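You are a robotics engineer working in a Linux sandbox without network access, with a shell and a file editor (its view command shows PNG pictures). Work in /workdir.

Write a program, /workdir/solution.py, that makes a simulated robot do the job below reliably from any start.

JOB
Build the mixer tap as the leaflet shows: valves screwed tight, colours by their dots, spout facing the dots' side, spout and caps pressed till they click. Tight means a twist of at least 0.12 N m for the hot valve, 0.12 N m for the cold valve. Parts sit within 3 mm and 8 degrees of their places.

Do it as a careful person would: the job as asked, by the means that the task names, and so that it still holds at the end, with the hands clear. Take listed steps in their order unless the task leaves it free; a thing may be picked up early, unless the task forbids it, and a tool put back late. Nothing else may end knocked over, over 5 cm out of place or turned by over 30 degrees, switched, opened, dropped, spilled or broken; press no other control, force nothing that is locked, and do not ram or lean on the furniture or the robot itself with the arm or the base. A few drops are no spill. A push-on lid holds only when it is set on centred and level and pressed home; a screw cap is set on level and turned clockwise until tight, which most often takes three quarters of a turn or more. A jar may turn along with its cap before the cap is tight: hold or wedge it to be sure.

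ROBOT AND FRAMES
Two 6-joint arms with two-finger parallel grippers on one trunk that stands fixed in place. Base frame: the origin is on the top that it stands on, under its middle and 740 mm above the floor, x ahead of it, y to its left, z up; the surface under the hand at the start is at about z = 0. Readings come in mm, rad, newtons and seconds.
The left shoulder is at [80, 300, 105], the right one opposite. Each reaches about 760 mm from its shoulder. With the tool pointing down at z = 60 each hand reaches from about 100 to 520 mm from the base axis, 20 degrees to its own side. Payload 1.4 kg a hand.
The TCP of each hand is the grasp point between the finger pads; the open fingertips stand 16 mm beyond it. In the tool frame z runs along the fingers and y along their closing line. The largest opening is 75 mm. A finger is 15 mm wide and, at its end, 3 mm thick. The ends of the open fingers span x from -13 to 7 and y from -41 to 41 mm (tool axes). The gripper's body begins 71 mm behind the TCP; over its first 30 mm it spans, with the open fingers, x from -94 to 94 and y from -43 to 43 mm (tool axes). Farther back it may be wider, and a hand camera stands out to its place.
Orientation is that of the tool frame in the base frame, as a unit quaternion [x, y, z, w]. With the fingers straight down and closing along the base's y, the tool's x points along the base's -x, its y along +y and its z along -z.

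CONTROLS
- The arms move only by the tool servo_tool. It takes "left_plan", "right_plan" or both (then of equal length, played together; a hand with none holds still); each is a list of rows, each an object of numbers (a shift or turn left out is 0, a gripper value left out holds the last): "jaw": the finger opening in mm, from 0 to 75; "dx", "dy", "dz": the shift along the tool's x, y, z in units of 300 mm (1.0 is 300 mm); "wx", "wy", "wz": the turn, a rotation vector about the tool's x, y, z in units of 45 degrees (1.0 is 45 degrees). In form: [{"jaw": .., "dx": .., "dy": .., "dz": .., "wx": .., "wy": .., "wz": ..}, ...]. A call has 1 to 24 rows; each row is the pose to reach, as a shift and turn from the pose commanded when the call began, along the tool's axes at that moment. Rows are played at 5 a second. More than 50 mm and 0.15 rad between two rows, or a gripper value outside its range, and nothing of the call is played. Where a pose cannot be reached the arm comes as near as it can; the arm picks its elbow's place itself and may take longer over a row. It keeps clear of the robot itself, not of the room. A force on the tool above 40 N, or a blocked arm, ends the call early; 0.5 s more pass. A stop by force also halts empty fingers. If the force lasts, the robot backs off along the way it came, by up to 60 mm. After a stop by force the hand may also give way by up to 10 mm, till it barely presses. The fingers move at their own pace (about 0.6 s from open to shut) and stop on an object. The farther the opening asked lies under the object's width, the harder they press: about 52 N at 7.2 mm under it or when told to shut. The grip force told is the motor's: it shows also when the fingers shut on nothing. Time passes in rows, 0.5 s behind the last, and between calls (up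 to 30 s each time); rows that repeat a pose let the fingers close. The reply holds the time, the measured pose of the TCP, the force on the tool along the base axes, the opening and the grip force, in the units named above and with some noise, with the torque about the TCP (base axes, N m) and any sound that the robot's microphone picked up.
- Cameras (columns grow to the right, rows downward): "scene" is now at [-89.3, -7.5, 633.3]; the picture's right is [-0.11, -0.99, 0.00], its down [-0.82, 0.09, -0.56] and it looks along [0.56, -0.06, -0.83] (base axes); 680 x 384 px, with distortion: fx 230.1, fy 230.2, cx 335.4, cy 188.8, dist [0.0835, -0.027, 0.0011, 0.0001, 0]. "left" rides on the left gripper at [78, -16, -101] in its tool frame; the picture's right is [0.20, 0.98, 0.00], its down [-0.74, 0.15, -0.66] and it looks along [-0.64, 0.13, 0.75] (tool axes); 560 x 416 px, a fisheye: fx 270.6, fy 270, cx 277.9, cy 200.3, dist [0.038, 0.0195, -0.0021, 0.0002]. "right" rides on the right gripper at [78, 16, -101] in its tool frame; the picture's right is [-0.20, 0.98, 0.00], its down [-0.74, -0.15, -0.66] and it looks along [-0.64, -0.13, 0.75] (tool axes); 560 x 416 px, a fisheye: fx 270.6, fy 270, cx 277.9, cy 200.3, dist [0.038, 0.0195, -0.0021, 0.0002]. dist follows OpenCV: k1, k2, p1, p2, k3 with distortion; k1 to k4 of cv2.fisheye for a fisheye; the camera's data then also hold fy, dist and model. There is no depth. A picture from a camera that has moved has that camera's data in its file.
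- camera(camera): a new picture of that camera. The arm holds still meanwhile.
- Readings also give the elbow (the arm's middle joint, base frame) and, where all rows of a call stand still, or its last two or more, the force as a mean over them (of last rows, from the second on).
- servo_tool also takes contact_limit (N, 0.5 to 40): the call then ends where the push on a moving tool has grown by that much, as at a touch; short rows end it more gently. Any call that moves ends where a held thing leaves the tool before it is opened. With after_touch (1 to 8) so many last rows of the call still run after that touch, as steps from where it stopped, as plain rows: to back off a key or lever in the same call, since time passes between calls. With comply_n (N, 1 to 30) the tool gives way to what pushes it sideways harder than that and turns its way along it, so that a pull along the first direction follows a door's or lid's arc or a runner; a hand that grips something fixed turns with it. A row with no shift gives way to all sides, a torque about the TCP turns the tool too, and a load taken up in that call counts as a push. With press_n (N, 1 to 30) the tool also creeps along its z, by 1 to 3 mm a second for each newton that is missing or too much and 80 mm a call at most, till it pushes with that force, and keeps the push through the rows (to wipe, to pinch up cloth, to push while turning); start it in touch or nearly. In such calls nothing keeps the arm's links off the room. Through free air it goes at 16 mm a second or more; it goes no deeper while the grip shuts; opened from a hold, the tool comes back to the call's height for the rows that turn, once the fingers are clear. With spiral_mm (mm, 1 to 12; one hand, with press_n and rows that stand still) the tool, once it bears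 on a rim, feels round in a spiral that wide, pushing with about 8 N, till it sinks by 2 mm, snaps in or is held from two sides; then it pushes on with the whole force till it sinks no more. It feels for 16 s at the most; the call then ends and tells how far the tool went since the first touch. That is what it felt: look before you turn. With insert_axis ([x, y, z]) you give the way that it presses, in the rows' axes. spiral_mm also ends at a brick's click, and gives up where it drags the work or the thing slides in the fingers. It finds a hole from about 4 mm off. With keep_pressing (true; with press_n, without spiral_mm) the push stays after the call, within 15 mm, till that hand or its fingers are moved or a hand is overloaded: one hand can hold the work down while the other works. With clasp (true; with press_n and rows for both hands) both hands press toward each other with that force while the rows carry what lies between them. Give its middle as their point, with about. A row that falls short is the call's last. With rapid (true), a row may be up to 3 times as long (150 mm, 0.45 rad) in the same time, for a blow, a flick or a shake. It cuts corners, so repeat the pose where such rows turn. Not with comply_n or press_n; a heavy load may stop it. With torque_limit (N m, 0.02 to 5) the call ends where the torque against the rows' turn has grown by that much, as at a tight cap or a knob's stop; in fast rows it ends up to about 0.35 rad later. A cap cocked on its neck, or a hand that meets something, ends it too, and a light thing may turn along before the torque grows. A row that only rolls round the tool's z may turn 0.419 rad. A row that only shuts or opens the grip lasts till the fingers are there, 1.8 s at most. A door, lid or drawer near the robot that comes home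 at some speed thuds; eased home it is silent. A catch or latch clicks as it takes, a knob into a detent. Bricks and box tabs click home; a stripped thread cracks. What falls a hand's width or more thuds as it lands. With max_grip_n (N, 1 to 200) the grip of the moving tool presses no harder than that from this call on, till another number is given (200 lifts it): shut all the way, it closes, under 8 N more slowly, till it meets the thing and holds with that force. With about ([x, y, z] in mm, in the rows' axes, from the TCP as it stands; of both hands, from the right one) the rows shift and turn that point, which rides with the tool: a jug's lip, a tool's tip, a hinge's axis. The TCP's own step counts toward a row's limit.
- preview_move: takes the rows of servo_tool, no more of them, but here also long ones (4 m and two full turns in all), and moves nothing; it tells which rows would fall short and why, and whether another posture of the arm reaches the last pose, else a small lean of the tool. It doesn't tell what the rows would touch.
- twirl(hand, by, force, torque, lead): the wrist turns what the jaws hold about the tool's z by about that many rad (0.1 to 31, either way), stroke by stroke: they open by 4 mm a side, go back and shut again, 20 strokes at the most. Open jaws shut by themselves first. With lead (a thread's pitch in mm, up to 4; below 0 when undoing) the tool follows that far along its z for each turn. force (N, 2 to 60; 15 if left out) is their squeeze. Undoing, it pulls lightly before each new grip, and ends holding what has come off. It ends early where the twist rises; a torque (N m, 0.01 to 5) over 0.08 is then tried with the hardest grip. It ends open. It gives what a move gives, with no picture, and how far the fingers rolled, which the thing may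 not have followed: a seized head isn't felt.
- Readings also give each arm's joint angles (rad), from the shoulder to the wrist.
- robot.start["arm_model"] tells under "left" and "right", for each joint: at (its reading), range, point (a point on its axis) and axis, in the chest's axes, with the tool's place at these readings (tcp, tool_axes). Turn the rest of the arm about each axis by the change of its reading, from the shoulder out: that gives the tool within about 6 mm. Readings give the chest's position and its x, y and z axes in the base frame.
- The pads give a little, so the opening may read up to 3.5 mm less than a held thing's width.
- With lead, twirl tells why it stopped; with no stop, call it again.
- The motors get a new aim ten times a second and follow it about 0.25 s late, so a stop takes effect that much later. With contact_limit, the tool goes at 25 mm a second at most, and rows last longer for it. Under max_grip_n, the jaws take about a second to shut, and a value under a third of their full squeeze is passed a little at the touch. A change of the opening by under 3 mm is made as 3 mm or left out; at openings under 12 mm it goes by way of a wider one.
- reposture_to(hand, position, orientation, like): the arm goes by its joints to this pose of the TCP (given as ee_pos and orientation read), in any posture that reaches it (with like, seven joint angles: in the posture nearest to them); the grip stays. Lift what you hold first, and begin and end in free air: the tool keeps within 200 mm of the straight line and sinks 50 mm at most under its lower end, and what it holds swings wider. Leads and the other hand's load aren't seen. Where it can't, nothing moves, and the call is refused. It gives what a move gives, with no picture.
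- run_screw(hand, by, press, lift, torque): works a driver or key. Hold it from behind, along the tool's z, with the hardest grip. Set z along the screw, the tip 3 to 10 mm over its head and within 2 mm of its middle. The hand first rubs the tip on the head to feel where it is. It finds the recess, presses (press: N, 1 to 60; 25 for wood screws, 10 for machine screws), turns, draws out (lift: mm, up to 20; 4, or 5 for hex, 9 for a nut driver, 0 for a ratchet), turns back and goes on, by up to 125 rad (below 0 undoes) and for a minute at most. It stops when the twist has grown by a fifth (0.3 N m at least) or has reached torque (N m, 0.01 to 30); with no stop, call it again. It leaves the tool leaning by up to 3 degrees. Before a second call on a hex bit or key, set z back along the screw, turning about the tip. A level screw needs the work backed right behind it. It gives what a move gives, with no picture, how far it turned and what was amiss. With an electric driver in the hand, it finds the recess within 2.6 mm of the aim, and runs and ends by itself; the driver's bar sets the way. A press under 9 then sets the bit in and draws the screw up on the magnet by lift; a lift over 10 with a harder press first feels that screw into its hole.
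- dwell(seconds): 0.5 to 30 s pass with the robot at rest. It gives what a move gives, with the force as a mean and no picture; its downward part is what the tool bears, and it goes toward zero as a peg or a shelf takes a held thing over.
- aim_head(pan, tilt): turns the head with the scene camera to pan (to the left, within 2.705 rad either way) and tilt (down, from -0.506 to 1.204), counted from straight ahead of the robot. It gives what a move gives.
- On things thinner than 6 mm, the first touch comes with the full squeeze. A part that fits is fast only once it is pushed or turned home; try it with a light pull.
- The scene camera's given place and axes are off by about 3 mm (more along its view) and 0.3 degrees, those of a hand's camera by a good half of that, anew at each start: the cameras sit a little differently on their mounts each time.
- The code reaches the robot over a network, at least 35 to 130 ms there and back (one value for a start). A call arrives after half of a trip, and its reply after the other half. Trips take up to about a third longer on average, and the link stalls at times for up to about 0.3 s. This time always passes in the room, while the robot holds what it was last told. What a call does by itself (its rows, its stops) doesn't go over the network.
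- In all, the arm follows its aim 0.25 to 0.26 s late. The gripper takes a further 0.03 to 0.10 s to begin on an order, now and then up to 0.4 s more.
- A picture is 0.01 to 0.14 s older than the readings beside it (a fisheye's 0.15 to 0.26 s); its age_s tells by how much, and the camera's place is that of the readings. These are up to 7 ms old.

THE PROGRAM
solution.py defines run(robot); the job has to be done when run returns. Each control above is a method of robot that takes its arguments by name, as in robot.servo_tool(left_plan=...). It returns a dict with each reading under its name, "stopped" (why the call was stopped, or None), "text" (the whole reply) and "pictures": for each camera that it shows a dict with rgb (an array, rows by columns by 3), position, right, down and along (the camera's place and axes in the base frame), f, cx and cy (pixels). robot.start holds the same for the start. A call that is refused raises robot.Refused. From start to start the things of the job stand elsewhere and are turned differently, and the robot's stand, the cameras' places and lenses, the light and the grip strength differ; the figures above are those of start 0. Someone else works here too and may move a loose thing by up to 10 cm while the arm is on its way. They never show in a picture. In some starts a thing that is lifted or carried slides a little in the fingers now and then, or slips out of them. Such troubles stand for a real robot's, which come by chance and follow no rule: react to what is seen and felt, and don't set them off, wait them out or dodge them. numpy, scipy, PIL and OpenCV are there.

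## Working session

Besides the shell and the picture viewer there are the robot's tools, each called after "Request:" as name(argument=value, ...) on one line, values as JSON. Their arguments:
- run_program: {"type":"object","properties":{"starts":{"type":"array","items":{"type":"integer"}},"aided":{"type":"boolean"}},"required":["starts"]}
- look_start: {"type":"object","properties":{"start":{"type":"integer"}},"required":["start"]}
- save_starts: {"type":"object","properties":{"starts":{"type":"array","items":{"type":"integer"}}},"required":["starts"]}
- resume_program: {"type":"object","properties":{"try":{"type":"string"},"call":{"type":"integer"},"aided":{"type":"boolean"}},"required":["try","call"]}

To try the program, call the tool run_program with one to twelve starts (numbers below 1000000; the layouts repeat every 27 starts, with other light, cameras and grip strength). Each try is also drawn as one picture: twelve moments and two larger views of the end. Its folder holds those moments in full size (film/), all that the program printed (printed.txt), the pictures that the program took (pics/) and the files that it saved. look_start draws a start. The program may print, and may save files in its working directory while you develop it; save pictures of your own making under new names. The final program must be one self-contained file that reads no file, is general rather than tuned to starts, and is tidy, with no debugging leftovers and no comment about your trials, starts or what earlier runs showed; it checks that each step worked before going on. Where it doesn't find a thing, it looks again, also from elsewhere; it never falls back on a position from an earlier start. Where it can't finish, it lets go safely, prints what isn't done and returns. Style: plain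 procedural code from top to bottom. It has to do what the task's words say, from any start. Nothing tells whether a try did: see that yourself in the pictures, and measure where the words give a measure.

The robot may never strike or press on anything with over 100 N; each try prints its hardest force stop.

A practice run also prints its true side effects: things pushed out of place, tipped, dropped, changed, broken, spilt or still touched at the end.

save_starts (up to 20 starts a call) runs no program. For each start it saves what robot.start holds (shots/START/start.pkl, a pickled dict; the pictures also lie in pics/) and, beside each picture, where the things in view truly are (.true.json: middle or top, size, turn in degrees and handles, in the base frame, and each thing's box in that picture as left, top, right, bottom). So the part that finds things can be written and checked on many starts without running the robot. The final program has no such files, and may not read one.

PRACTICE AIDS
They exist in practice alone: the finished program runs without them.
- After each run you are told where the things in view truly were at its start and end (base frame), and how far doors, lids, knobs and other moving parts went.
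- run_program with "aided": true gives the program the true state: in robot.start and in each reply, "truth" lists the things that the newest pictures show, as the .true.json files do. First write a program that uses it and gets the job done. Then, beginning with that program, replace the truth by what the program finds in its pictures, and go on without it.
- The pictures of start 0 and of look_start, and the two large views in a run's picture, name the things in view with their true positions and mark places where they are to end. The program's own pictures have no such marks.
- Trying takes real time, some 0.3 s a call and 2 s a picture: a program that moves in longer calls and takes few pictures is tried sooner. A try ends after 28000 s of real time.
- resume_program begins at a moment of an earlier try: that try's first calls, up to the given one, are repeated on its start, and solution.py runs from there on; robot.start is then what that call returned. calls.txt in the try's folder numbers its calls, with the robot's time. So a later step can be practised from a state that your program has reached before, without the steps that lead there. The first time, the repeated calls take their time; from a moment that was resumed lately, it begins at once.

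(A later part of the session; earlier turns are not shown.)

View /workdir/runs/089_start235/film.png

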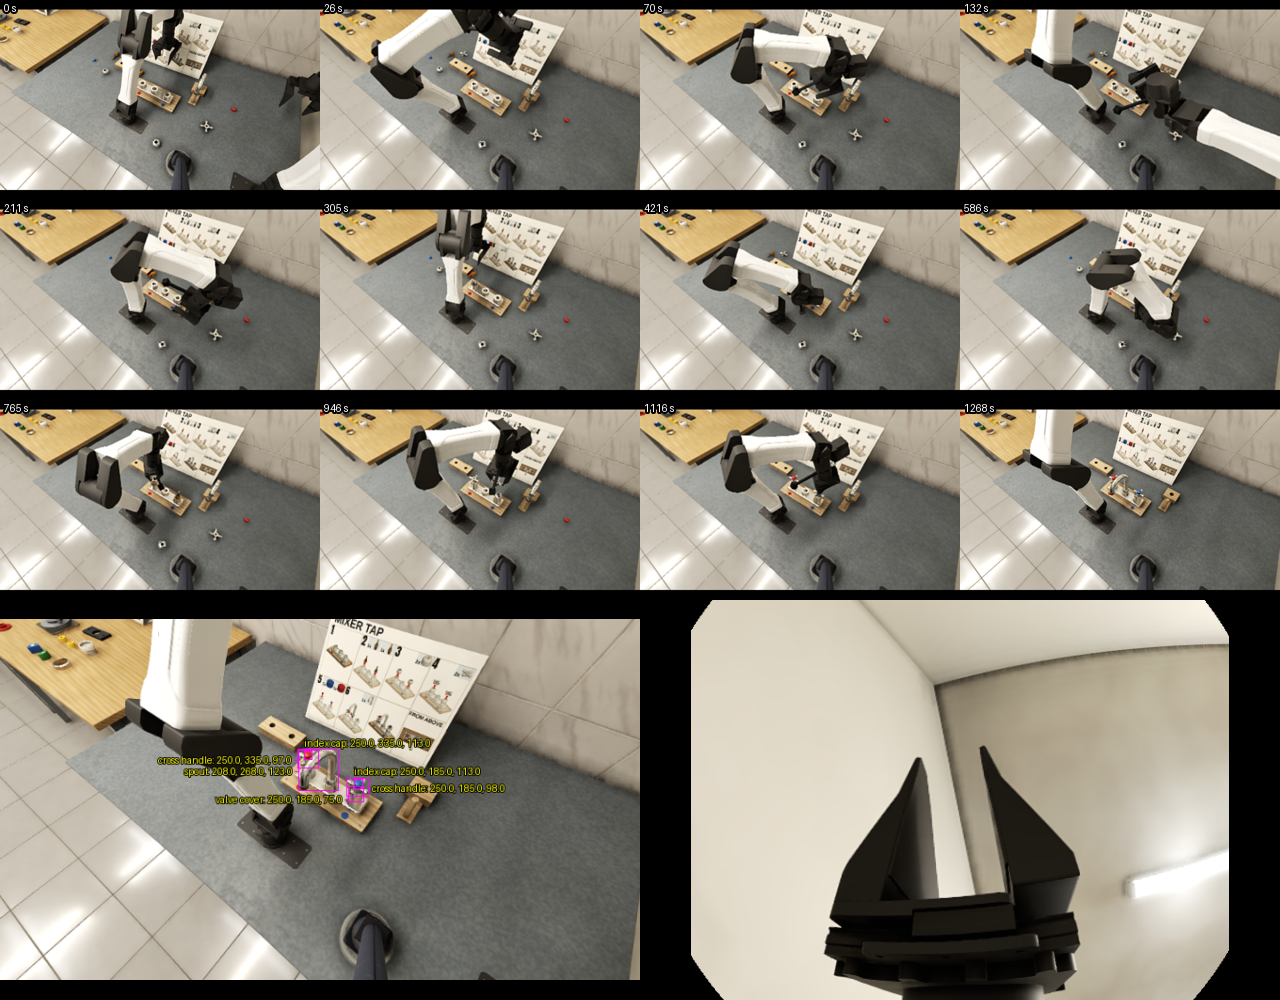

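```bash
cd /workdir; tail -130 runs/089_start235/calls.txt | cut -c1-220; cat mont.py; cat mk.sh
```

```text
533 1034.2 s servo_tool
534 1035.2 s servo_tool
535 1036.1 s servo_tool
536 1037.1 s servo_tool
537 1038.1 s servo_tool
538 1039.0 s servo_tool
539 1040.0 s servo_tool
540 1041.0 s servo_tool
541 1041.9 s servo_tool
542 1042.9 s servo_tool
543 1043.8 s servo_tool
544 1044.8 s servo_tool
545 1045.8 s servo_tool
546 1046.7 s servo_tool
547 1048.5 s servo_tool
548 1050.3 s servo_tool
549 1050.3 s camera
550 1055.0 s servo_tool
551 1055.1 s camera
552 1061.7 s servo_tool
553 1062.5 s servo_tool
554 1062.6 s camera
555 1069.5 s servo_tool
556 1069.6 s camera
557 1071.5 s servo_tool
558 1072.7 s servo_tool
559 1073.8 s servo_tool
560 1075.0 s servo_tool
561 1076.2 s servo_tool
562 1077.3 s servo_tool
563 1078.5 s servo_tool
564 1079.9 s servo_tool
565 1081.6 s servo_tool
566 1082.8 s servo_tool
567 1082.9 s camera
568 1090.4 s servo_tool
569 1092.4 s servo_tool
570 1093.5 s servo_tool
571 1093.6 s camera
572 1093.8 s camera
573 1099.7 s servo_tool
574 1101.7 s servo_tool
575 1101.7 s camera
576 1103.1 s servo_tool
577 1104.2 s servo_tool
578 1105.4 s servo_tool
579 1106.6 s servo_tool
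580 1107.5 s servo_tool
581 1108.5 s servo_tool
582 1109.5 s servo_tool
583 1110.4 s servo_tool
584 1116.0 s servo_tool
585 1118.5 s servo_tool
586 1119.5 s servo_tool
587 1120.8 s servo_tool
588 1122.4 s servo_tool
589 1122.5 s camera
590 1128.5 s servo_tool
591 1128.5 s camera
592 1135.5 s servo_tool
593 1139.4 s servo_tool
594 1139.5 s camera
595 1146.6 s servo_tool
596 1148.0 s servo_tool
597 1153.5 s servo_tool
598 1156.4 s servo_tool
599 1156.5 s camera
600 1158.6 s servo_tool
601 1159.8 s servo_tool
602 1161.0 s servo_tool
603 1162.2 s servo_tool
604 1163.4 s servo_tool
605 1164.6 s servo_tool
606 1165.7 s servo_tool
607 1167.6 s servo_tool
608 1169.8 s servo_tool
609 1171.0 s servo_tool
610 1171.2 s camera
611 1176.4 s servo_tool
612 1177.6 s servo_tool
613 1177.6 s camera
614 1177.8 s camera
615 1184.1 s servo_tool
616 1185.3 s servo_tool
617 1185.3 s camera
618 1186.8 s servo_tool
619 1187.9 s servo_tool
620 1189.1 s servo_tool
621 1190.2 s servo_tool
622 1191.4 s servo_tool
623 1192.6 s servo_tool
624 1193.8 s servo_tool
625 1194.9 s servo_tool
626 1195.8 s servo_tool
627 1196.8 s servo_tool
628 1197.8 s servo_tool
629 1198.7 s servo_tool
630 1199.7 s servo_tool
631 1200.9 s servo_tool
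632 1200.9 s camera
633 1202.1 s camera
634 1203.5 s servo_tool
635 1204.4 s servo_tool
636 1205.4 s servo_tool
637 1206.4 s servo_tool
638 1207.4 s servo_tool
639 1208.3 s servo_tool
640 1209.3 s servo_tool
641 1210.3 s servo_tool
642 1211.2 s servo_tool
643 1212.2 s servo_tool
644 1217.6 s servo_tool
645 1218.8 s servo_tool
646 1220.1 s servo_tool
647 1221.9 s servo_tool
648 1222.0 s camera
649 1227.8 s servo_tool
650 1230.6 s servo_tool
651 1236.2 s servo_tool
652 1238.5 s servo_tool
653 1238.6 s camera
654 1241.6 s servo_tool
655 1241.7 s camera
656 1249.2 s servo_tool
657 1253.7 s servo_tool
658 1253.8 s camera
659 1260.2 s servo_tool
660 1260.2 s camera
661 1266.6 s servo_tool
662 1268.1 s servo_tool
import sys, cv2, numpy as np
def mont(files, cols, out, scale=1.0, labels=None):
    ims=[cv2.imread(f) if isinstance(f,str) else f for f in files]
    ims=[cv2.resize(i,None,fx=scale,fy=scale,interpolation=cv2.INTER_CUBIC if scale>1 else cv2.INTER_AREA) for i in ims]
    h=max(i.shape[0] for i in ims); w=max(i.shape[1] for i in ims)
    rows=(len(ims)+cols-1)//cols
    M=np.zeros((rows*h,cols*w,3),np.uint8)
    for k,i in enumerate(ims):
        r,c=divmod(k,cols); M[r*h:r*h+i.shape[0],c*w:c*w+i.shape[1]]=i
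        if labels: cv2.putText(M,str(labels[k]),(c*w+4,r*h+16),cv2.FONT_HERSHEY_SIMPLEX,0.55,(0,255,255),1)
    cv2.imwrite(out,M)
if __name__=='__main__':
    mont(sys.argv[4:],int(sys.argv[1]),sys.argv[3],float(sys.argv[2]),[f.split('/')[-1] for f in sys.argv[4:]])
#!/bin/sh
# mk.sh [final | file.py]
cd /workdir
if [ "$1" = final ]; then cat src/*.py > solution.py; else cat src/[a-y]_*.py dbg.py ${1:-src/z_run.py} dbg_end.py > solution.py; fi
python3 -m pyflakes solution.py 2>/dev/null | head; python3 -c "import solution"
```

```bash
cd /workdir; ls runs/089_start235/pics/*.png | tail -22; python3 mont.py 4 0.8 /tmp/m235.png $(ls runs/089_start235/pics/*.png | tail -16); cat dbg.py | head -120; cat dbg_end.py
```

```text
runs/089_start235/pics/603_left.png
runs/089_start235/pics/606_left.png
runs/089_start235/pics/608_left.png
runs/089_start235/pics/619_left.png
runs/089_start235/pics/623_left.png
runs/089_start235/pics/624_left.png
runs/089_start235/pics/627_right.png
runs/089_start235/pics/642_left.png
runs/089_start235/pics/644_left.png
runs/089_start235/pics/647_left.png
runs/089_start235/pics/652_right.png
runs/089_start235/pics/663_right.png
runs/089_start235/pics/667_right.png
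runs/089_start235/pics/668_right.png
runs/089_start235/pics/671_left.png
runs/089_start235/pics/686_right.png
runs/089_start235/pics/687_left.png
runs/089_start235/pics/702_right.png
runs/089_start235/pics/708_left.png
runs/089_start235/pics/710_left.png
runs/089_start235/pics/713_left.png
runs/089_start235/pics/715_left.png
import pickle,time,traceback,os
np.set_printoptions(precision=1,suppress=True,linewidth=170)
KINDS={'valve cover':'cover','cross handle':'handle','hot valve':'valve','cold valve':'valve','index cap':'cap','spout':'spout'}
SHOTS=[]; TRUTH={'calls':0,'depth':0,'tag':[]}
def log(*a):
    with open('log.txt','a') as f: print('%4d'%TRUTH['calls'],' '*TRUTH['depth'],*a,file=f)
def state():
    return dict(now={k:v for k,v in NOW.items() if k not in('robot','pictures','heard','arm_model')},call=TRUTH['calls'],
        arm={h:dict(ARM[h],held=ARM[h]['held'] and dict(ARM[h]['held']),barred=list(ARM[h]['barred'])) for h in SIDE},world=dict(WORLD,fixtures=dict(WORLD['fixtures']),parts=[dict(p) for p in WORLD['parts']],board_views=[]))
_photograph=photograph
def photograph(camera):
    p=_photograph(camera); d=dict(NOW['pictures'][camera]); d['jpg']=cv2.imencode('.png',d.pop('rgb'))[1]
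    with open('shots.pkl','ab') as f: pickle.dump(dict(state(),camera=camera,data=d,tag='/'.join(TRUTH['tag'])),f)
    return p
_call=call
def call(name,**k):
    TRUTH['calls']+=1; r=_call(name,**k); t=r['text']
    if r['stopped'] or 'out of reach' in t: log('STOP',r['stopped'],[l[:200] for l in t.split('\n') if 'out of reach' in l] or (t[:200] if r['stopped']=='refused' else ''))
    if r['stopped'] and name=='servo_tool': log('  at stop',[(where(h),NOW[h+'_moment']) for h in SIDE if h+'_plan' in k])
    if 'press_n' in k: log('PRESS',('spiral' if 'spiral_mm' in k else k['press_n']),where([h for h in SIDE if h+'_plan' in k][0]),[l[:200] for l in t.split('\n') if not l.startswith(('left','right','chest','head','t:','truth'))])
    for l in t.split('\n'):
        if any(w in l.lower() for w in('sound','click','thud','crack','heard')): log('SOUND',l[:200])
    return r
def brief(v):
        if 'blur' in v: return '[%.2f, %.3f, %.1f]'%(v['high'],v['yaw'],np.degrees(v['blur']))
        if 'share' in v and 'merit' in v: return 'fit %.2f/%d'%(v['share'],v['support'])
        if 'way' in v: return 'plan %s drag s%.1f g%.1f tool %s lean %d y_z %.2f shift %s'%(v['hand'],v['score'],v['gain'],v['tool'][0],np.degrees(np.arccos(-v['tool'][1][2,2])),v['tool'][1][2,1],v['way'][-1])
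        if 'tool' in v: return 'plan %s w%d j%d s%.1f tool %s lean %d%s'%(v['hand'],v['width'],v['jaw'],v['score'],v['tool'][0],np.degrees(np.arccos(-v['tool'][1][2,2])),' spot %s'%v['spot'][0] if 'spot' in v else '')
        if 'kind' in v: return '%s %s %s'%(v['side'] or '',v['kind'],brief(v['pose']))
        return 'pic' if 'camera' in v else 'dict'
    if isinstance(v,tuple) and len(v)==2 and isinstance(v[1],np.ndarray) and v[1].shape==(3,3): return '%s t%.0f'%(v[0],np.degrees(tilt_of(v[1])))
    if isinstance(v,(list,tuple)): return '['+', '.join(brief(x) for x in v[:6])+']'
    return '%.2f'%v if isinstance(v,float) else str(v)
def traced(name,enter=False,extra=None):
    fn=globals()[name]
    def w(*a,**k):
        s=' '.join(brief(x) for x in a)
        if enter: log(name,s)
        TRUTH['depth']+=1; TRUTH['tag'].append(name)
        try: r=fn(*a,**k)
        finally: TRUTH['depth']-=1; TRUTH['tag'].pop()
        log(name if enter else name+' '+s,'->',brief(r),extra(*a) if extra else ''); return r
    globals()[name]=w
_set_jaw=set_jaw
def set_jaw(hand,jaw,force=200):
    w=_set_jaw(hand,jaw,force)
    if jaw==0 and 'screw_down' not in TRUTH['tag']: log('grip %.1f'%w,where(hand))
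    return w
def true_of(kind): return [(t['centre'],t['yaw'],t['tilt']) for t in NOW.get('truth',[]) if KINDS.get(t['name'])==kind]
def held_note(pic):
    h=ARM[pic['camera']]['held']; d=chain(inverse(h['gripped']),h['in_hand']); G=h['gripped'][1]
    return 'shift %s turn %s'%(h['in_hand'][0]+h['in_hand'][1][:,2]*10-h['gripped'][0]-G[:,2]*10,np.degrees(G@turn_vector(d[1])))
def where(hand,*a):
    return 'at %s F %s w %.1f'%(tool_pose(hand)[0],np.array(NOW[hand+'_ft_force']),opening(hand))
for n in('mount','look_on_seat','square_up','take_again','turn_by','back_out','press_again','drag','pick_up','put_down','put_in_place','screw_down','inspect','feed'): traced(n,True)
for n in('survey_station','survey_parts','is_upturned','plan_for','refit','off_seat','stroke_plan','look_at'): traced(n)
traced('calibrate',extra=lambda h:(ARM[h]['calibrated'],np.degrees(ARM[h]['fix'][:6])))
def tnote(h):
    k=ARM[h]['held'] and ARM[h]['held']['kind']; b=WORLD['board']
    return ['%s y%d t%d'%(chain(inverse(b),(np.array(c),np.eye(3)))[0],(y-np.degrees(yaw_of(b[1]))+180)%360-180,t) for c,y,t in true_of(k or 'spout') if length((np.array(c)-tool_pose(h)[0])*FLAT)<70]
_watch=watch
def watch(h,p,m):
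    r=_watch(h,p,m); log('watch ->',r,'eye %s'%chain(inverse(WORLD['board']),true_camera(OTHER[h],joints(OTHER[h])))[0].round()); return r
_observe=observe
def observe(h,camera,board,cov):
    r=_observe(h,camera,board,cov); l=chain(inverse(board),held_pose(h))
    log('observe','own' if h==camera else 'oth','->','None' if r is None else 'sd %.1f'%least_sure(r)[0],TRUTH['b'],'foot',l[0],'t%.1f y%.1f'%(np.degrees(tilt_of(l[1])),np.degrees(yaw_of(l[1]))),*tnote(h)); return r
_measure_held=measure_held
def measure_held(h,pic,*a):
    g=ARM[h]['held']['in_hand']; r=_measure_held(h,pic,*a); n=ARM[h]['held']['in_hand']
    if 'feed' not in TRUTH['tag']: log('measure_held ->',r is not None,'shift',n[0]-g[0],'turn',np.degrees(turn_vector(n[1]@g[1].T)))
    return r
traced('lower',extra=where); traced('press_home',True,extra=where); traced('face_front',True,extra=lambda h,p:tnote(h))
_board_in=board_in
def board_in(pic):
    r=_board_in(pic); TRUTH['b']='b?' if r[0] is WORLD['board'] else 'b%.1f'%least_sure(carried(r[1],61*UP))[0]; return r
_send=send
def send(hand,*a,**k):
    r=_send(hand,*a,**k)
    if TRUTH['tag'][-1:]==['press_home'] and not NOW['clicked']: log('push',where(hand),'turn',np.degrees(turn_vector(read_pose(hand)[1]@ARM[hand]['aim'][1].T)) if ARM[hand]['aim'] else '')
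    return r
_mount=mount
def mount(*a):
    with open('state_%s_%s.pkl'%(a[0],a[1] if len(a)<3 else 'loose'),'wb') as f: pickle.dump((ARM,WORLD,TRUTH['calls']),f)
    log('parts',[brief(p) for p in loose_parts()]); return _mount(*a)
def resume(robot,path,step):
    A,W,c=pickle.load(open('/workdir/runs/%s/state_%s_%s.pkl'%(path,*step),'rb')); NOW.update(robot.start,robot=robot); ARM.update(A); WORLD.update(W); TRUTH['calls']=c
    if 'left_ee_pos' not in NOW: call('dwell',seconds=.5)
    return STEPS[STEPS.index(step):]
def resume_at(robot,path,call_no):
    with open('/workdir/runs/%s/shots.pkl'%path,'rb') as f:
        while True:
            s=pickle.load(f)
            if s['call']>=call_no: break
    assert s['call']==call_no,s['call']
    NOW.update(robot.start,robot=robot); ARM.update(s['arm']); WORLD.update(s['world']); TRUTH['calls']=call_no
    for h in SIDE:
        if ARM[h]['held']: ARM[h]['held']=[p for p in WORLD['parts'] if p['pose'] is None][0]
    if 'left_ee_pos' not in NOW: call('dwell',seconds=.5)
_nudge=nudge
def nudge(hand,shift,*a,**k):
    if TRUTH['tag'][-1:]==['feed']: log('nudge_up')
    return _nudge(hand,shift,*a,**k)

traced('coax',True,extra=lambda h,*a:where(h))
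_bear=bear
def bear(hand,*a):
    r=_bear(hand,*a)
    if TRUTH['tag'][-1:]==['coax']: log('bear',where(hand))
    return r
_run=run
def run(robot):
    try: _run(robot)
    except Exception: log(traceback.format_exc()); print(traceback.format_exc()[-600:])
    log('cpu',time.process_time())
```

View /tmp/m235.png

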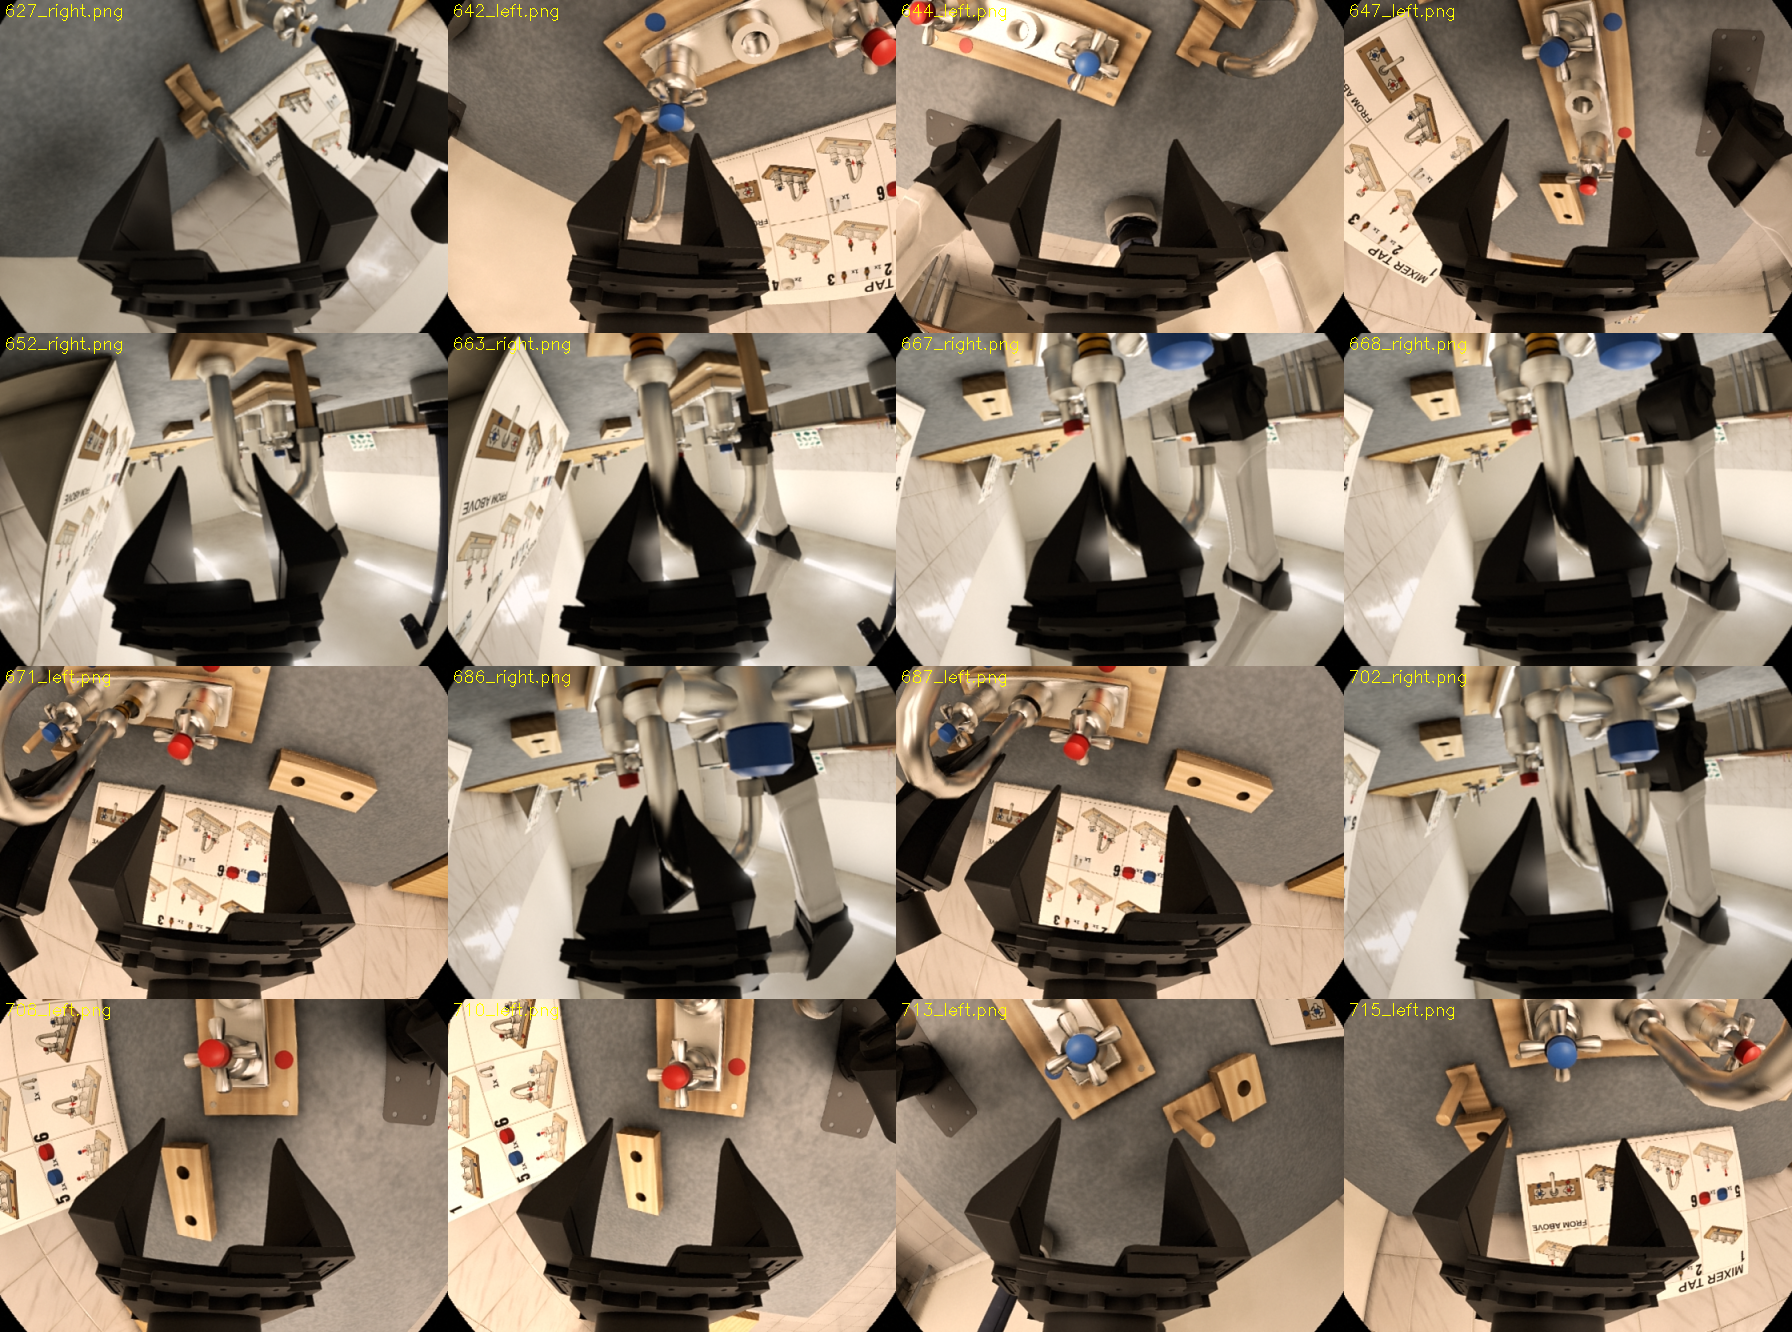

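```bash
cd /workdir; grep -l "face_front" runs/*/log.txt | wc -l; grep -H "face_front ->" runs/*/log.txt | awk '{print $1, $4,$5,$6,$7,$8,$9,$10,$11,$12,$13}' | grep -c True; grep -H "face_front ->" runs/*/log.txt | grep False; echo; cat src/c_plan.py | sed -n 1,320p
```

```text
172
82
runs/074_start127/log.txt: 746     face_front -> False ['[  2.2 -44.4 124. ] y0 t1']
runs/076_start154/log.txt: 757     face_front -> False ['[  3.5 -46.9 124. ] y5 t2']
runs/080_start181/log.txt: 687     face_front -> False ['[  0.8 -47.1 126. ] y0 t2']
runs/081_start185/log.txt: 623     face_front -> False ['[  2.1 -46.2 126. ] y0 t1']

# ------------------------------------------------------------------ choosing grasps

PAD = np.array([-3.0, 0.0, 7.0])
BACK_OFF = 45.0
YAWS = np.radians(np.arange(-180, 180, 15.0))
# How far a part is lifted when picked, and where its foot hovers before it goes in.
LIFT = {"valve": 32.0, "cover": 20.0, "handle": 20.0, "cap": 20.0, "spout": 30.0}
ENTRY_Z = {"valve": SOCKET_TOP, "cover": STEM_TOP, "handle": STEM_TOP, "cap": STEM_TOP, "spout": SOCKET_TOP}
HOVER = 7.0
# The hand sinks by this much while it presses the spout home.
SINK = 20.0
PAST = {"valve": 55.0, "cover": 80.0, "handle": 92.0, "cap": 109.8, "spout": 56.0}
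LYING = np.radians(8)
# A standing or lying part is dragged with the fingertips set on its top: so far along its axis, and so far above that.
CROWN = {"cover": (26, 0), "handle": (17, 0), "cap": (12.5, 0)}
FLANK = {"valve": (27.5, 11.5), "cover": (9, 18.5), "cap": (6, 9.5), "spout": (75, 9)}
# The height of its middle and the tilt with which a part is set down halfway to being turned over.
ON_EDGE = {"cover": (19.0, 88), "handle": (25.0, 88), "cap": (10.5, 98)}
SYMMETRY = {"valve": YAWS, "cover": YAWS, "cap": YAWS, "handle": YAWS[::6], "spout": np.zeros(1)}


def working_hands():
    return [hand for hand in SIDE if ARM[hand]["calibrated"]]


def rate(hand, poses, jaw, solids, load=None, on_table=False, slack=0.02):
    """A score for each tool pose from the room in its joints and around it; far below zero where it won't do.

    A hand that holds its part already makes do with a little less room than was planned for."""
    q, room = joints_for(hand, poses)
    score = np.full(room.shape, -99.0)
    reached = room > 0.012
    for barred in ARM[hand]["barred"]:
        reached &= length((q - barred) * LEVERS) > 45
    if reached.any():
        gap = clearance(hand, q[reached], jaw, solids, load, slack, on_table).min(1)
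        merit = 1.5 * np.sqrt(np.minimum(room[reached], 0.25) / 0.25) + 1.5 * np.sqrt(np.clip(gap / 10, 0, 1))
        score[reached] = np.where(gap > (-1.0 if ARM[hand]["held"] else 1.0), merit - 3, -99)
    return score


def backed(poses, distance):
    return poses[0] - distance * poses[1][..., 2], poses[1]


def some(poses, index):
    return poses[0][index], poses[1][index]


def around(points, axes, floor, pad=PAD, rise=False):
    """Tool poses that have these points between the pads, drawn back or else raised till the fingertips clear the floor."""
    p = points - (axes @ pad[..., None])[..., 0]
    lowest = p[..., 2] + np.minimum(-11 * axes[..., 2, 0], 5 * axes[..., 2, 0]) + 16 * axes[..., 2, 2]
    way = UP if rise else -axes[..., 2] / np.maximum(-axes[..., 2:, 2], 0.3)
    return p + np.maximum(floor - lowest, 0)[..., None] * way, axes


def family(yaws, z, lean, width, jaw, merit, skew=0, roll=0, pad=PAD, bend=0):
    """Grasps that differ in their turn about the part's axis. They bring the point at height z on it to pad.

    On the spout, bend moves them on along its arc."""
    return np.array([(yaw, *np.radians([lean, skew, roll, bend]), z, width, jaw, merit, *pad) for yaw in yaws])


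def rough_valve_grasps():
    """Grasps that serve only to shift a lying valve: skewed ones turn it as the fingers shut, others pinch it lengthwise."""
    across = [family(YAWS, z, sign * lean, width, jaw + abs(skew) / 3, -abs(lean - 100) / 100 - abs(skew) / 30 - cost, skew)
              for z, width, jaw, cost in ((27.5, 24, 42, 0), (27.5, 24, 32, 0.5), (9, 18, 32, 0.6), (9, 18, 25, 0.8), (56, 8, 24, 1))
              for lean in (55, 75, 98, 120, 135, 143) for sign in (-1, 1) for skew in (-45, -25, 0, 25, 45)]
    lengthwise = [family(np.radians(np.arange(0, 360, 3)), z, 90 + lean, z, z + 16, -cost, 0, sign * (90 + roll),
                         (x + out * np.cos(way), sign * z / 2, deep + out * np.sin(way)))
                  for z, out, cost in ((46, 5.5, 0.7), (34, 7.5, 1.0)) for sign in (-1, 1)
                  for x, deep, way, lean, roll in ((5, 11, 0, 0, 12), (4.5, 15.5, 0.8, 8, 8), (4.5, 15.5, 0.8, 16, 0),
                                                   (4.5, 15.5, 0.8, 0, 16), (4.5, 15.5, 0.8, 16, 16), (0, 16, 1.57, 12, 0))]
    return across + lengthwise


def grasp_families(kind, upright):
    leans = (-25, -15, 0, 10, 20, 30, 38, 44, 47, 50, 53)
    if kind == "valve":
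        return [family(YAWS, 27.5, lean, 24, jaw, -min(abs(lean), 60) / 100 - cost) for jaw, cost in ((42, 0), (33, 0.5))
                for lean in (*range(-75, -50, 3), *range(-45, 61, 15), *range(66, 80, 3))]
    if kind == "handle":
        return [family(YAWS[first::6], 8.5, lean, width, jaw, -abs(lean - 20) / 50 - cost)
                for first, width, jaw, cost in ((0, 57, 75, 0), (3, 30, 48, 1.2)) for lean in leans]
    if kind == "spout":
        riser = [family([yaw], z, lean, 18, jaw, -z / 80 - abs(abs(lean) - 60) / 60 - cost) for jaw, cost in ((44, 0), (32, 0.8))
                 for z in (48, 65, 85) for yaw in YAWS for lean in (-90, -75, -60, -45, 30, 45, 60, 75, 90)]
        return riser + [family([yaw], ARC_CENTRE[2], lean, 18, 38, -3 - bend / 200 - abs(abs(lean) - 90) / 90, bend=bend)
                        for bend in (0, 55, 90, 130, 175) for yaw in YAWS[::2]
                        for lean in (*range(-130, -49, 20), *range(50, 131, 20))]
    z, width = (6, 37) if kind == "cover" else (4, 19)
    if not upright:
        fallen = (-160, -140, -133, -130, -127, -110, -90, -70, -55, -48, -43, -39, 50, 55, 60, 70, 90, 110, 138, 142, 145, 160, 180)
        return [family(YAWS, high, lean, width, width + 16, -abs(abs(lean) % 180 - 50) / 200, pad=(pad, 0, 11.5))
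                for lean in fallen for high in (4, z + 4) for pad in (-5, 0)]
    return [family(YAWS, z + high, lean, width, width + spare, -min(abs(lean - 20), 45) / 50 - high / 8 - (spare < 18) / 2)
            for lean in leans for spare in (18, 10) for high in (0, 8 if kind == "cover" else 3)]


def picks(hand, part, pose, solids, rough=False):
    """The best way to take the part at this pose, for each family of grasps that has one."""
    kind, upright = part["kind"], is_upright(pose)
    rough = rough and kind == "valve" and not upright
    families = rough_valve_grasps() if rough else grasp_families(kind, upright)
    member, table = np.repeat(np.arange(len(families)), [len(rows) for rows in families]), np.vstack(families)
    yaw, lean, skew, roll, bend, z, width, jaw, merit = table[:, :9].T
    local = ARC_CENTRE + np.einsum("nij,nj->ni", rot(0, bend), z[:, None] * UP - ARC_CENTRE)
    points, gripped = pose[0] + local @ pose[1].T, rot(2, skew) @ pose[1]
    axes = gripped @ rot(0, bend) @ tool_axes(yaw, lean) @ rot(2, roll)
    tools = around(points, axes, pose[0][2] + (22 if kind == "valve" else 2.5) if upright else 2.0, table[:, 9:], kind != "valve")
    askew = np.abs(axes[:, 2, 1]) * (roll == 0)
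    score = np.where((axes[:, 2, 2] < 0.02) & (askew < (0.55 if rough else 0.3)), merit - 2 * askew, -99)
    lift, back = LIFT[kind] if upright else 18.0, 30.0 if rough else BACK_OFF
    score[joints_for(hand, shifted(tools, lift * UP))[1] < 0.012] = -99
    solids = solids + moved(SOLIDS[kind], pose)
    for size in set(jaw):
        for distance, share in ((0, 0.6), (back, 0.2), (18, 0.2), (9, 0), (0.7 * back, 0)):
            k = np.nonzero((score > -50) & (jaw == size))[0]
            rating = rate(hand, backed(some(tools, k), distance), size, solids, on_table=True)
            score[k] += np.where(rating < -50, -99, rating * share)
    found = []
    for i in set(member[score > -50]):
        k = np.argmax(np.where(member == i, score, -999))
        spin = rot(2, yaw[k] if kind in ("cover", "cap") else 0)
        in_hand = chain(inverse(some(tools, k)), (points[k] - gripped[k] @ local[k], gripped[k] @ spin))
        found.append(dict(hand=hand, tool=some(tools, k), in_hand=in_hand, width=width[k], jaw=jaw[k],
                          lift=lift, back=back, score=score[k], ease=score[k]))
    return sorted(found, key=lambda pick: -pick["score"])


def rate_places(hand, kind, in_hand, width, poses, rise, solids, on_table=False):
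    """Scores for setting a held part down at these poses from the height rise, and for letting go there."""
    tools = chain(poses, inverse(in_hand))
    score = rate(hand, shifted(tools, rise * UP), width, solids, load_balls(kind, in_hand))
    for way, share in ((tools, 0.7), (backed(tools, 25), 0.1)):
        k = score > -50
        rating = rate(hand, some(way, k), width + 12, solids, on_table=on_table)
        score[k] += np.where(rating < -50, -99, rating * share)
    return score


def best_seat(hand, kind, side, in_hand, width, solids):
    """The best pose for a held part at its place on the board, and its score.

    A valve first rests on top of its thread. The spout may go in at any turn if need be, and be turned afterward."""
    turns = YAWS if kind == "spout" else SYMMETRY[kind]
    seats = chain(WORLD["board"], (np.tile([SOCKET_X[side], 0, SEAT_Z[kind] + 5 * (kind == "valve")], (len(turns), 1)), rot(2, turns)))
    score = rate_places(hand, kind, in_hand, width, seats, ENTRY_Z[kind] + HOVER + 3 - seats[0][0, 2], solids)
    if kind == "spout":
        pressed = rate(hand, shifted(chain(seats, inverse(in_hand)), -SINK * UP), width, solids)
        score += np.where(np.abs(turns) < 0.01, np.maximum(pressed, -3.5) / 2 + 0.4, -3 - np.abs(turns) / 3)
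    return score.max(), some(seats, score.argmax())


def direct_plan(part, pose, side):
    """The best pick, with either hand, from which the part can go straight to its seat."""
    best = None
    for hand in working_hands():
        solids = obstacles(hand, part, other=PARK)
        for pick in picks(hand, part, pose, solids):
            if best and pick["score"] < best["score"]:
                break
            score, seat = best_seat(hand, part["kind"], side, pick["in_hand"], pick["width"], solids)
            if score > -50 and (not best or score + pick["score"] > best["score"]):
                best = dict(pick, score=score + pick["score"], seat=seat)
    return best


def bare_spots(gap):
    gaps = np.min([solid_distance(shape, WORLD["spots"] + 10 * UP) for shape in table_solids() + POST], 0)
    return WORLD["spots"][gaps > gap]


def flip_plan(part, pose):
    """A pick, and a spot on which a part that lies upside down is set on its side. A handle is then tipped on over."""
    kind, spots, options = part["kind"], bare_spots(70), []
    (height, tilt), spots = ON_EDGE[kind], np.repeat(spots[np.argsort(length(spots - pose[0]))[:40]], len(YAWS), 0)
    for hand in working_hands() if len(spots) else ():
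        solids = obstacles(hand, part, other=PARK)
        for pick in [pick for pick in picks(hand, part, pose, solids) if kind != "handle" or pick["width"] > 50]:
            tool = pick["in_hand"][1].T
            standing = min((turn(way * np.radians(tilt) * tool[:, 1]) for way in (-1, 1)), key=lambda R: (R @ tool)[2, 2])
            poses = with_middle(kind, spots + height * UP, np.resize(rot(2, YAWS) @ standing, (len(spots), 3, 3)))
            score = rate_places(hand, kind, pick["in_hand"], pick["width"], poses, 35, solids, True)
            score += pick["score"] / 2 - length(poses[0] - pose[0]) / 300
            options += [dict(pick, score=score.max(), spot=some(poses, score.argmax()))] if score.max() > -50 else []
    return max(options, key=lambda plan: plan["score"], default=None)


def onward_plan(part, pose, side):
    overturned = part.get("upturned") or part["kind"] in ON_EDGE and pose[1][2, 2] < -0.7
    return flip_plan(part, pose) if overturned else direct_plan(part, pose, side)


def spot_poses(kind, pose):
    """A part, now at rest at this pose, set on every bare spot of the table at every turn."""
    spots, axes = bare_spots(50), pose[1]
    rests = [] if kind == "spout" else [(np.zeros(3), rot(2, yaw_of(axes)))]
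    if kind == "valve":
        level = tool_axes(np.arctan2(*axes[1::-1, 2]), 0)[:, 0] * -np.cos(LYING) - UP * np.sin(LYING)
        rests = [(11.7 * UP - 30 * level, turn_onto(axes[:, 2], level) @ axes)]
    elif kind != "spout" and axes[2, 2] < -0.7:
        rests = [with_middle(kind, MIDDLES[kind], rot(1, np.pi))]
    elif kind == "spout" or kind in ON_SIDE and not is_upright(pose):
        rests += [on_side(kind, np.zeros(3), 0, way) for way in (-1, 1)]
    feet, turns = (np.concatenate(values) for values in zip(*[chain((0, rot(2, YAWS)), rest) for rest in rests]))
    poses = (spots[:, None] + feet).reshape(-1, 3), np.tile(turns, (len(spots), 1, 1))
    P = poses[0][:, None] + BALLS[kind][:, :3] @ poses[1].transpose(0, 2, 1)
    return some(poses, (least_gap(P, BALLS[kind][:, 3], table_solids() + POST) > 15) & on_table(P, 40).all(1))


def detour_plan(part, side):
    """A pick and a bare spot of the table from which the part can then go on at one go."""
    kind, foot = part["kind"], part["pose"][0]
    poses = spot_poses(kind, part["pose"])
    turned = poses[1]
    handy = {}
    for hand in SIDE:
        lying = turned[:, 2, 2] < 0.5
        heading, lean = np.where(lying[:, None], -turned[:, :, 2], poses[0] - arm_foot(hand)), np.radians(20 + 25 * lying)
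        room = joints_for(hand, (poses[0] + 15 * UP, tool_axes(np.arctan2(heading[:, 1], heading[:, 0]), lean)))[1]
        handy[hand] = np.clip(room, 0, 0.25) * 4
    options = []
    for hand in working_hands():
        solids = obstacles(hand, part, other=PARK)
        for pick in picks(hand, part, part["pose"], solids, rough=True)[:6:2]:
            k = np.nonzero(np.maximum(*handy.values()) > 0.3)[0]
            score = pick["score"] + rate_places(hand, kind, pick["in_hand"], pick["width"], some(poses, k), 30, solids, True)
            score -= length(poses[0][k] - foot) / 600
            options += [(value, i, pick) for value, i in zip(score, k) if value > -50]
    best = None
    for hand in SIDE:
        options.sort(key=lambda option: -option[0] - handy[hand][option[1]] - RANDOM.random())
        for value, i, pick in options[:30]:
            onward = onward_plan(part, some(poses, i), side)
            if onward and (not best or value + onward["score"] > best["score"]):
                best = dict(pick, score=value + onward["score"], spot=some(poses, i))
    return best


def tip_poses(hand, part, point, count):
    """Tool poses that set the shut fingertips down on a point on or beside a part, and their scores."""
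    solids, way = obstacles(hand, part, other=PARK), point - arm_foot(hand)
    lean = RANDOM.uniform(0, 1.2, count)
    R = tool_axes(np.arctan2(way[1], way[0]) + RANDOM.normal(0, 0.5, count), lean) @ rot(2, RANDOM.uniform(-2.3, 2.3, count))
    corners = patch([-10, 4], [-1.5, 1.5], 16) @ R.transpose(0, 2, 1)
    weights = np.exp(-corners[..., 2:] / 1.5)
    tools = point - (corners * weights).sum(1) / weights.sum(1), R
    score = rate(hand, shifted(tools, -2 * UP * (point[2] > 5)), 0, solids, on_table=True) - lean
    for rise, share in ((4, 0), (12, 0), (26, 0.3)):
        k = np.nonzero(score > -50)[0]
        rating = rate(hand, shifted(some(tools, k), rise * UP), 0, solids + moved(SOLIDS[part["kind"]], part["pose"]))
        score[k] += np.where(rating < -50, -99, rating * share)
    best = np.argsort(-score - RANDOM.random(count))[:min(25, (score > -50).sum())]
    return some(tools, best), score[best]


def drag_shifts(part):
    """Shifts along which a part can slide over the table, and how much handier each would leave it."""
    balls, shifts = load_balls(part["kind"], part["pose"]), np.vstack([circle(r, 0, 24) for r in (20, 45, 80, 120)])
    P = balls[:, :3] + np.linspace(0, 1, 13)[:, None, None, None] * shifts[:, None]
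    solids = table_solids(part) + POST + arm_mount("left") + arm_mount("right")
    gap = (np.min([solid_distance(shape, P) for shape in solids], 0) - balls[:, 3]).min(2)
    out = np.min([length(P.mean(2) - arm_foot(hand)) for hand in working_hands()], 0)
    handy = np.minimum(gap, 45) / 20 - np.maximum(out - 430, 0) / 60
    free = (gap >= np.minimum(gap[0] - 0.5, 8)).all(0) & on_table(P[-1].mean(1), 70)
    return shifts[free], (handy[-1] - handy[0])[free]


def drag_plan(part, count=4000):
    """A way to set the fingertips on top of a part and draw it to where it is easier to take."""
    tops = CROWN if is_upright(part["pose"]) else FLANK if abs(part["pose"][1][2, 2]) < 0.5 else {}
    if part["kind"] not in tops:
        return None
    (shifts, gains), (along, above), best = drag_shifts(part), tops[part["kind"]], None
    for hand in working_hands() if len(shifts) else ():
        solids = obstacles(hand, part, other=PARK)
        tools, scores = tip_poses(hand, part, part["pose"][0] + along * part["pose"][1][:, 2] + above * UP, count)
        for p, R, score in zip(*tools, scores):
            ends = [rate(hand, (p + t * shifts, np.tile(R, (len(shifts), 1, 1))), 0, solids, slack=0.08) for t in (0.25, 0.5, 0.75, 1)]
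            value = score + 2 * gains + 0.3 * np.min(ends, 0)
            k = value.argmax()
            if value[k] > (best["score"] if best else -20):
                way = np.linspace(0, 1, int(length(shifts[k]) / 24) + 2)[:, None] * shifts[k]
                best = dict(hand=hand, tool=(p, R), way=way, end=shifted(part["pose"], shifts[k]), score=value[k], gain=gains[k])
    return best if best and best["gain"] > 0.3 or count > 50000 else drag_plan(part, 5 * count) or best


def swing_plan(part):
    """A way to set the fingertips beside the stem of a lying valve and sweep it round till it is easier to take."""
    if part["kind"] != "valve" or is_upright(part["pose"]):
        return None
    (foot, axes), best = part["pose"], None
    pivot, along = (foot + 22 * axes[:, 2]) * FLAT, unit(axes[:, 2] * FLAT)

    def ease(pose):
        return max([pick["score"] for hand in working_hands()
                    for pick in picks(hand, part, pose, obstacles(hand, part, other=PARK), True)], default=-6)

    now = ease(part["pose"])
    for angle in np.radians([-25, 25, -50, 50, -75, 75, -100, 100]):
        angles = angle * np.linspace(0, 1, 6)
        poses = swung(part["pose"], pivot, angles)
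        balls = np.array([load_balls("valve", pose) for pose in zip(*poses)])
        gap = (np.min([solid_distance(shape, balls[..., :3]) for shape in table_solids(part)], 0) - balls[..., 3]).min(1)
        gain = ease(some(poses, -1)) - now if gap.min() > min(gap[0], 0) - 3 else 0
        behind = -np.sign(angle) * np.cross(UP, along)
        way = np.vstack([39 * along + 14 * behind, rot(2, angles[1:]) @ (39 * along + 7 * behind)])
        for hand in working_hands() if gain > 0.3 else ():
            (p, R), score = tip_poses(hand, part, pivot + way[0] + 1.5 * UP, 8000)
            for shift in way - way[0] if len(score) else ():
                score += 0.1 * rate(hand, (p + shift, R), 0, obstacles(hand, part, other=PARK), on_table=True)
            value = score + 2 * gain - abs(angle) / 2
            if len(score) and score.max() > -8 and (not best or value.max() > best["score"]):
                best = dict(hand=hand, tool=some((p, R), score.argmax()), way=way - way[0], end=some(poses, -1),
                            score=value.max(), gain=gain)
    return best
```

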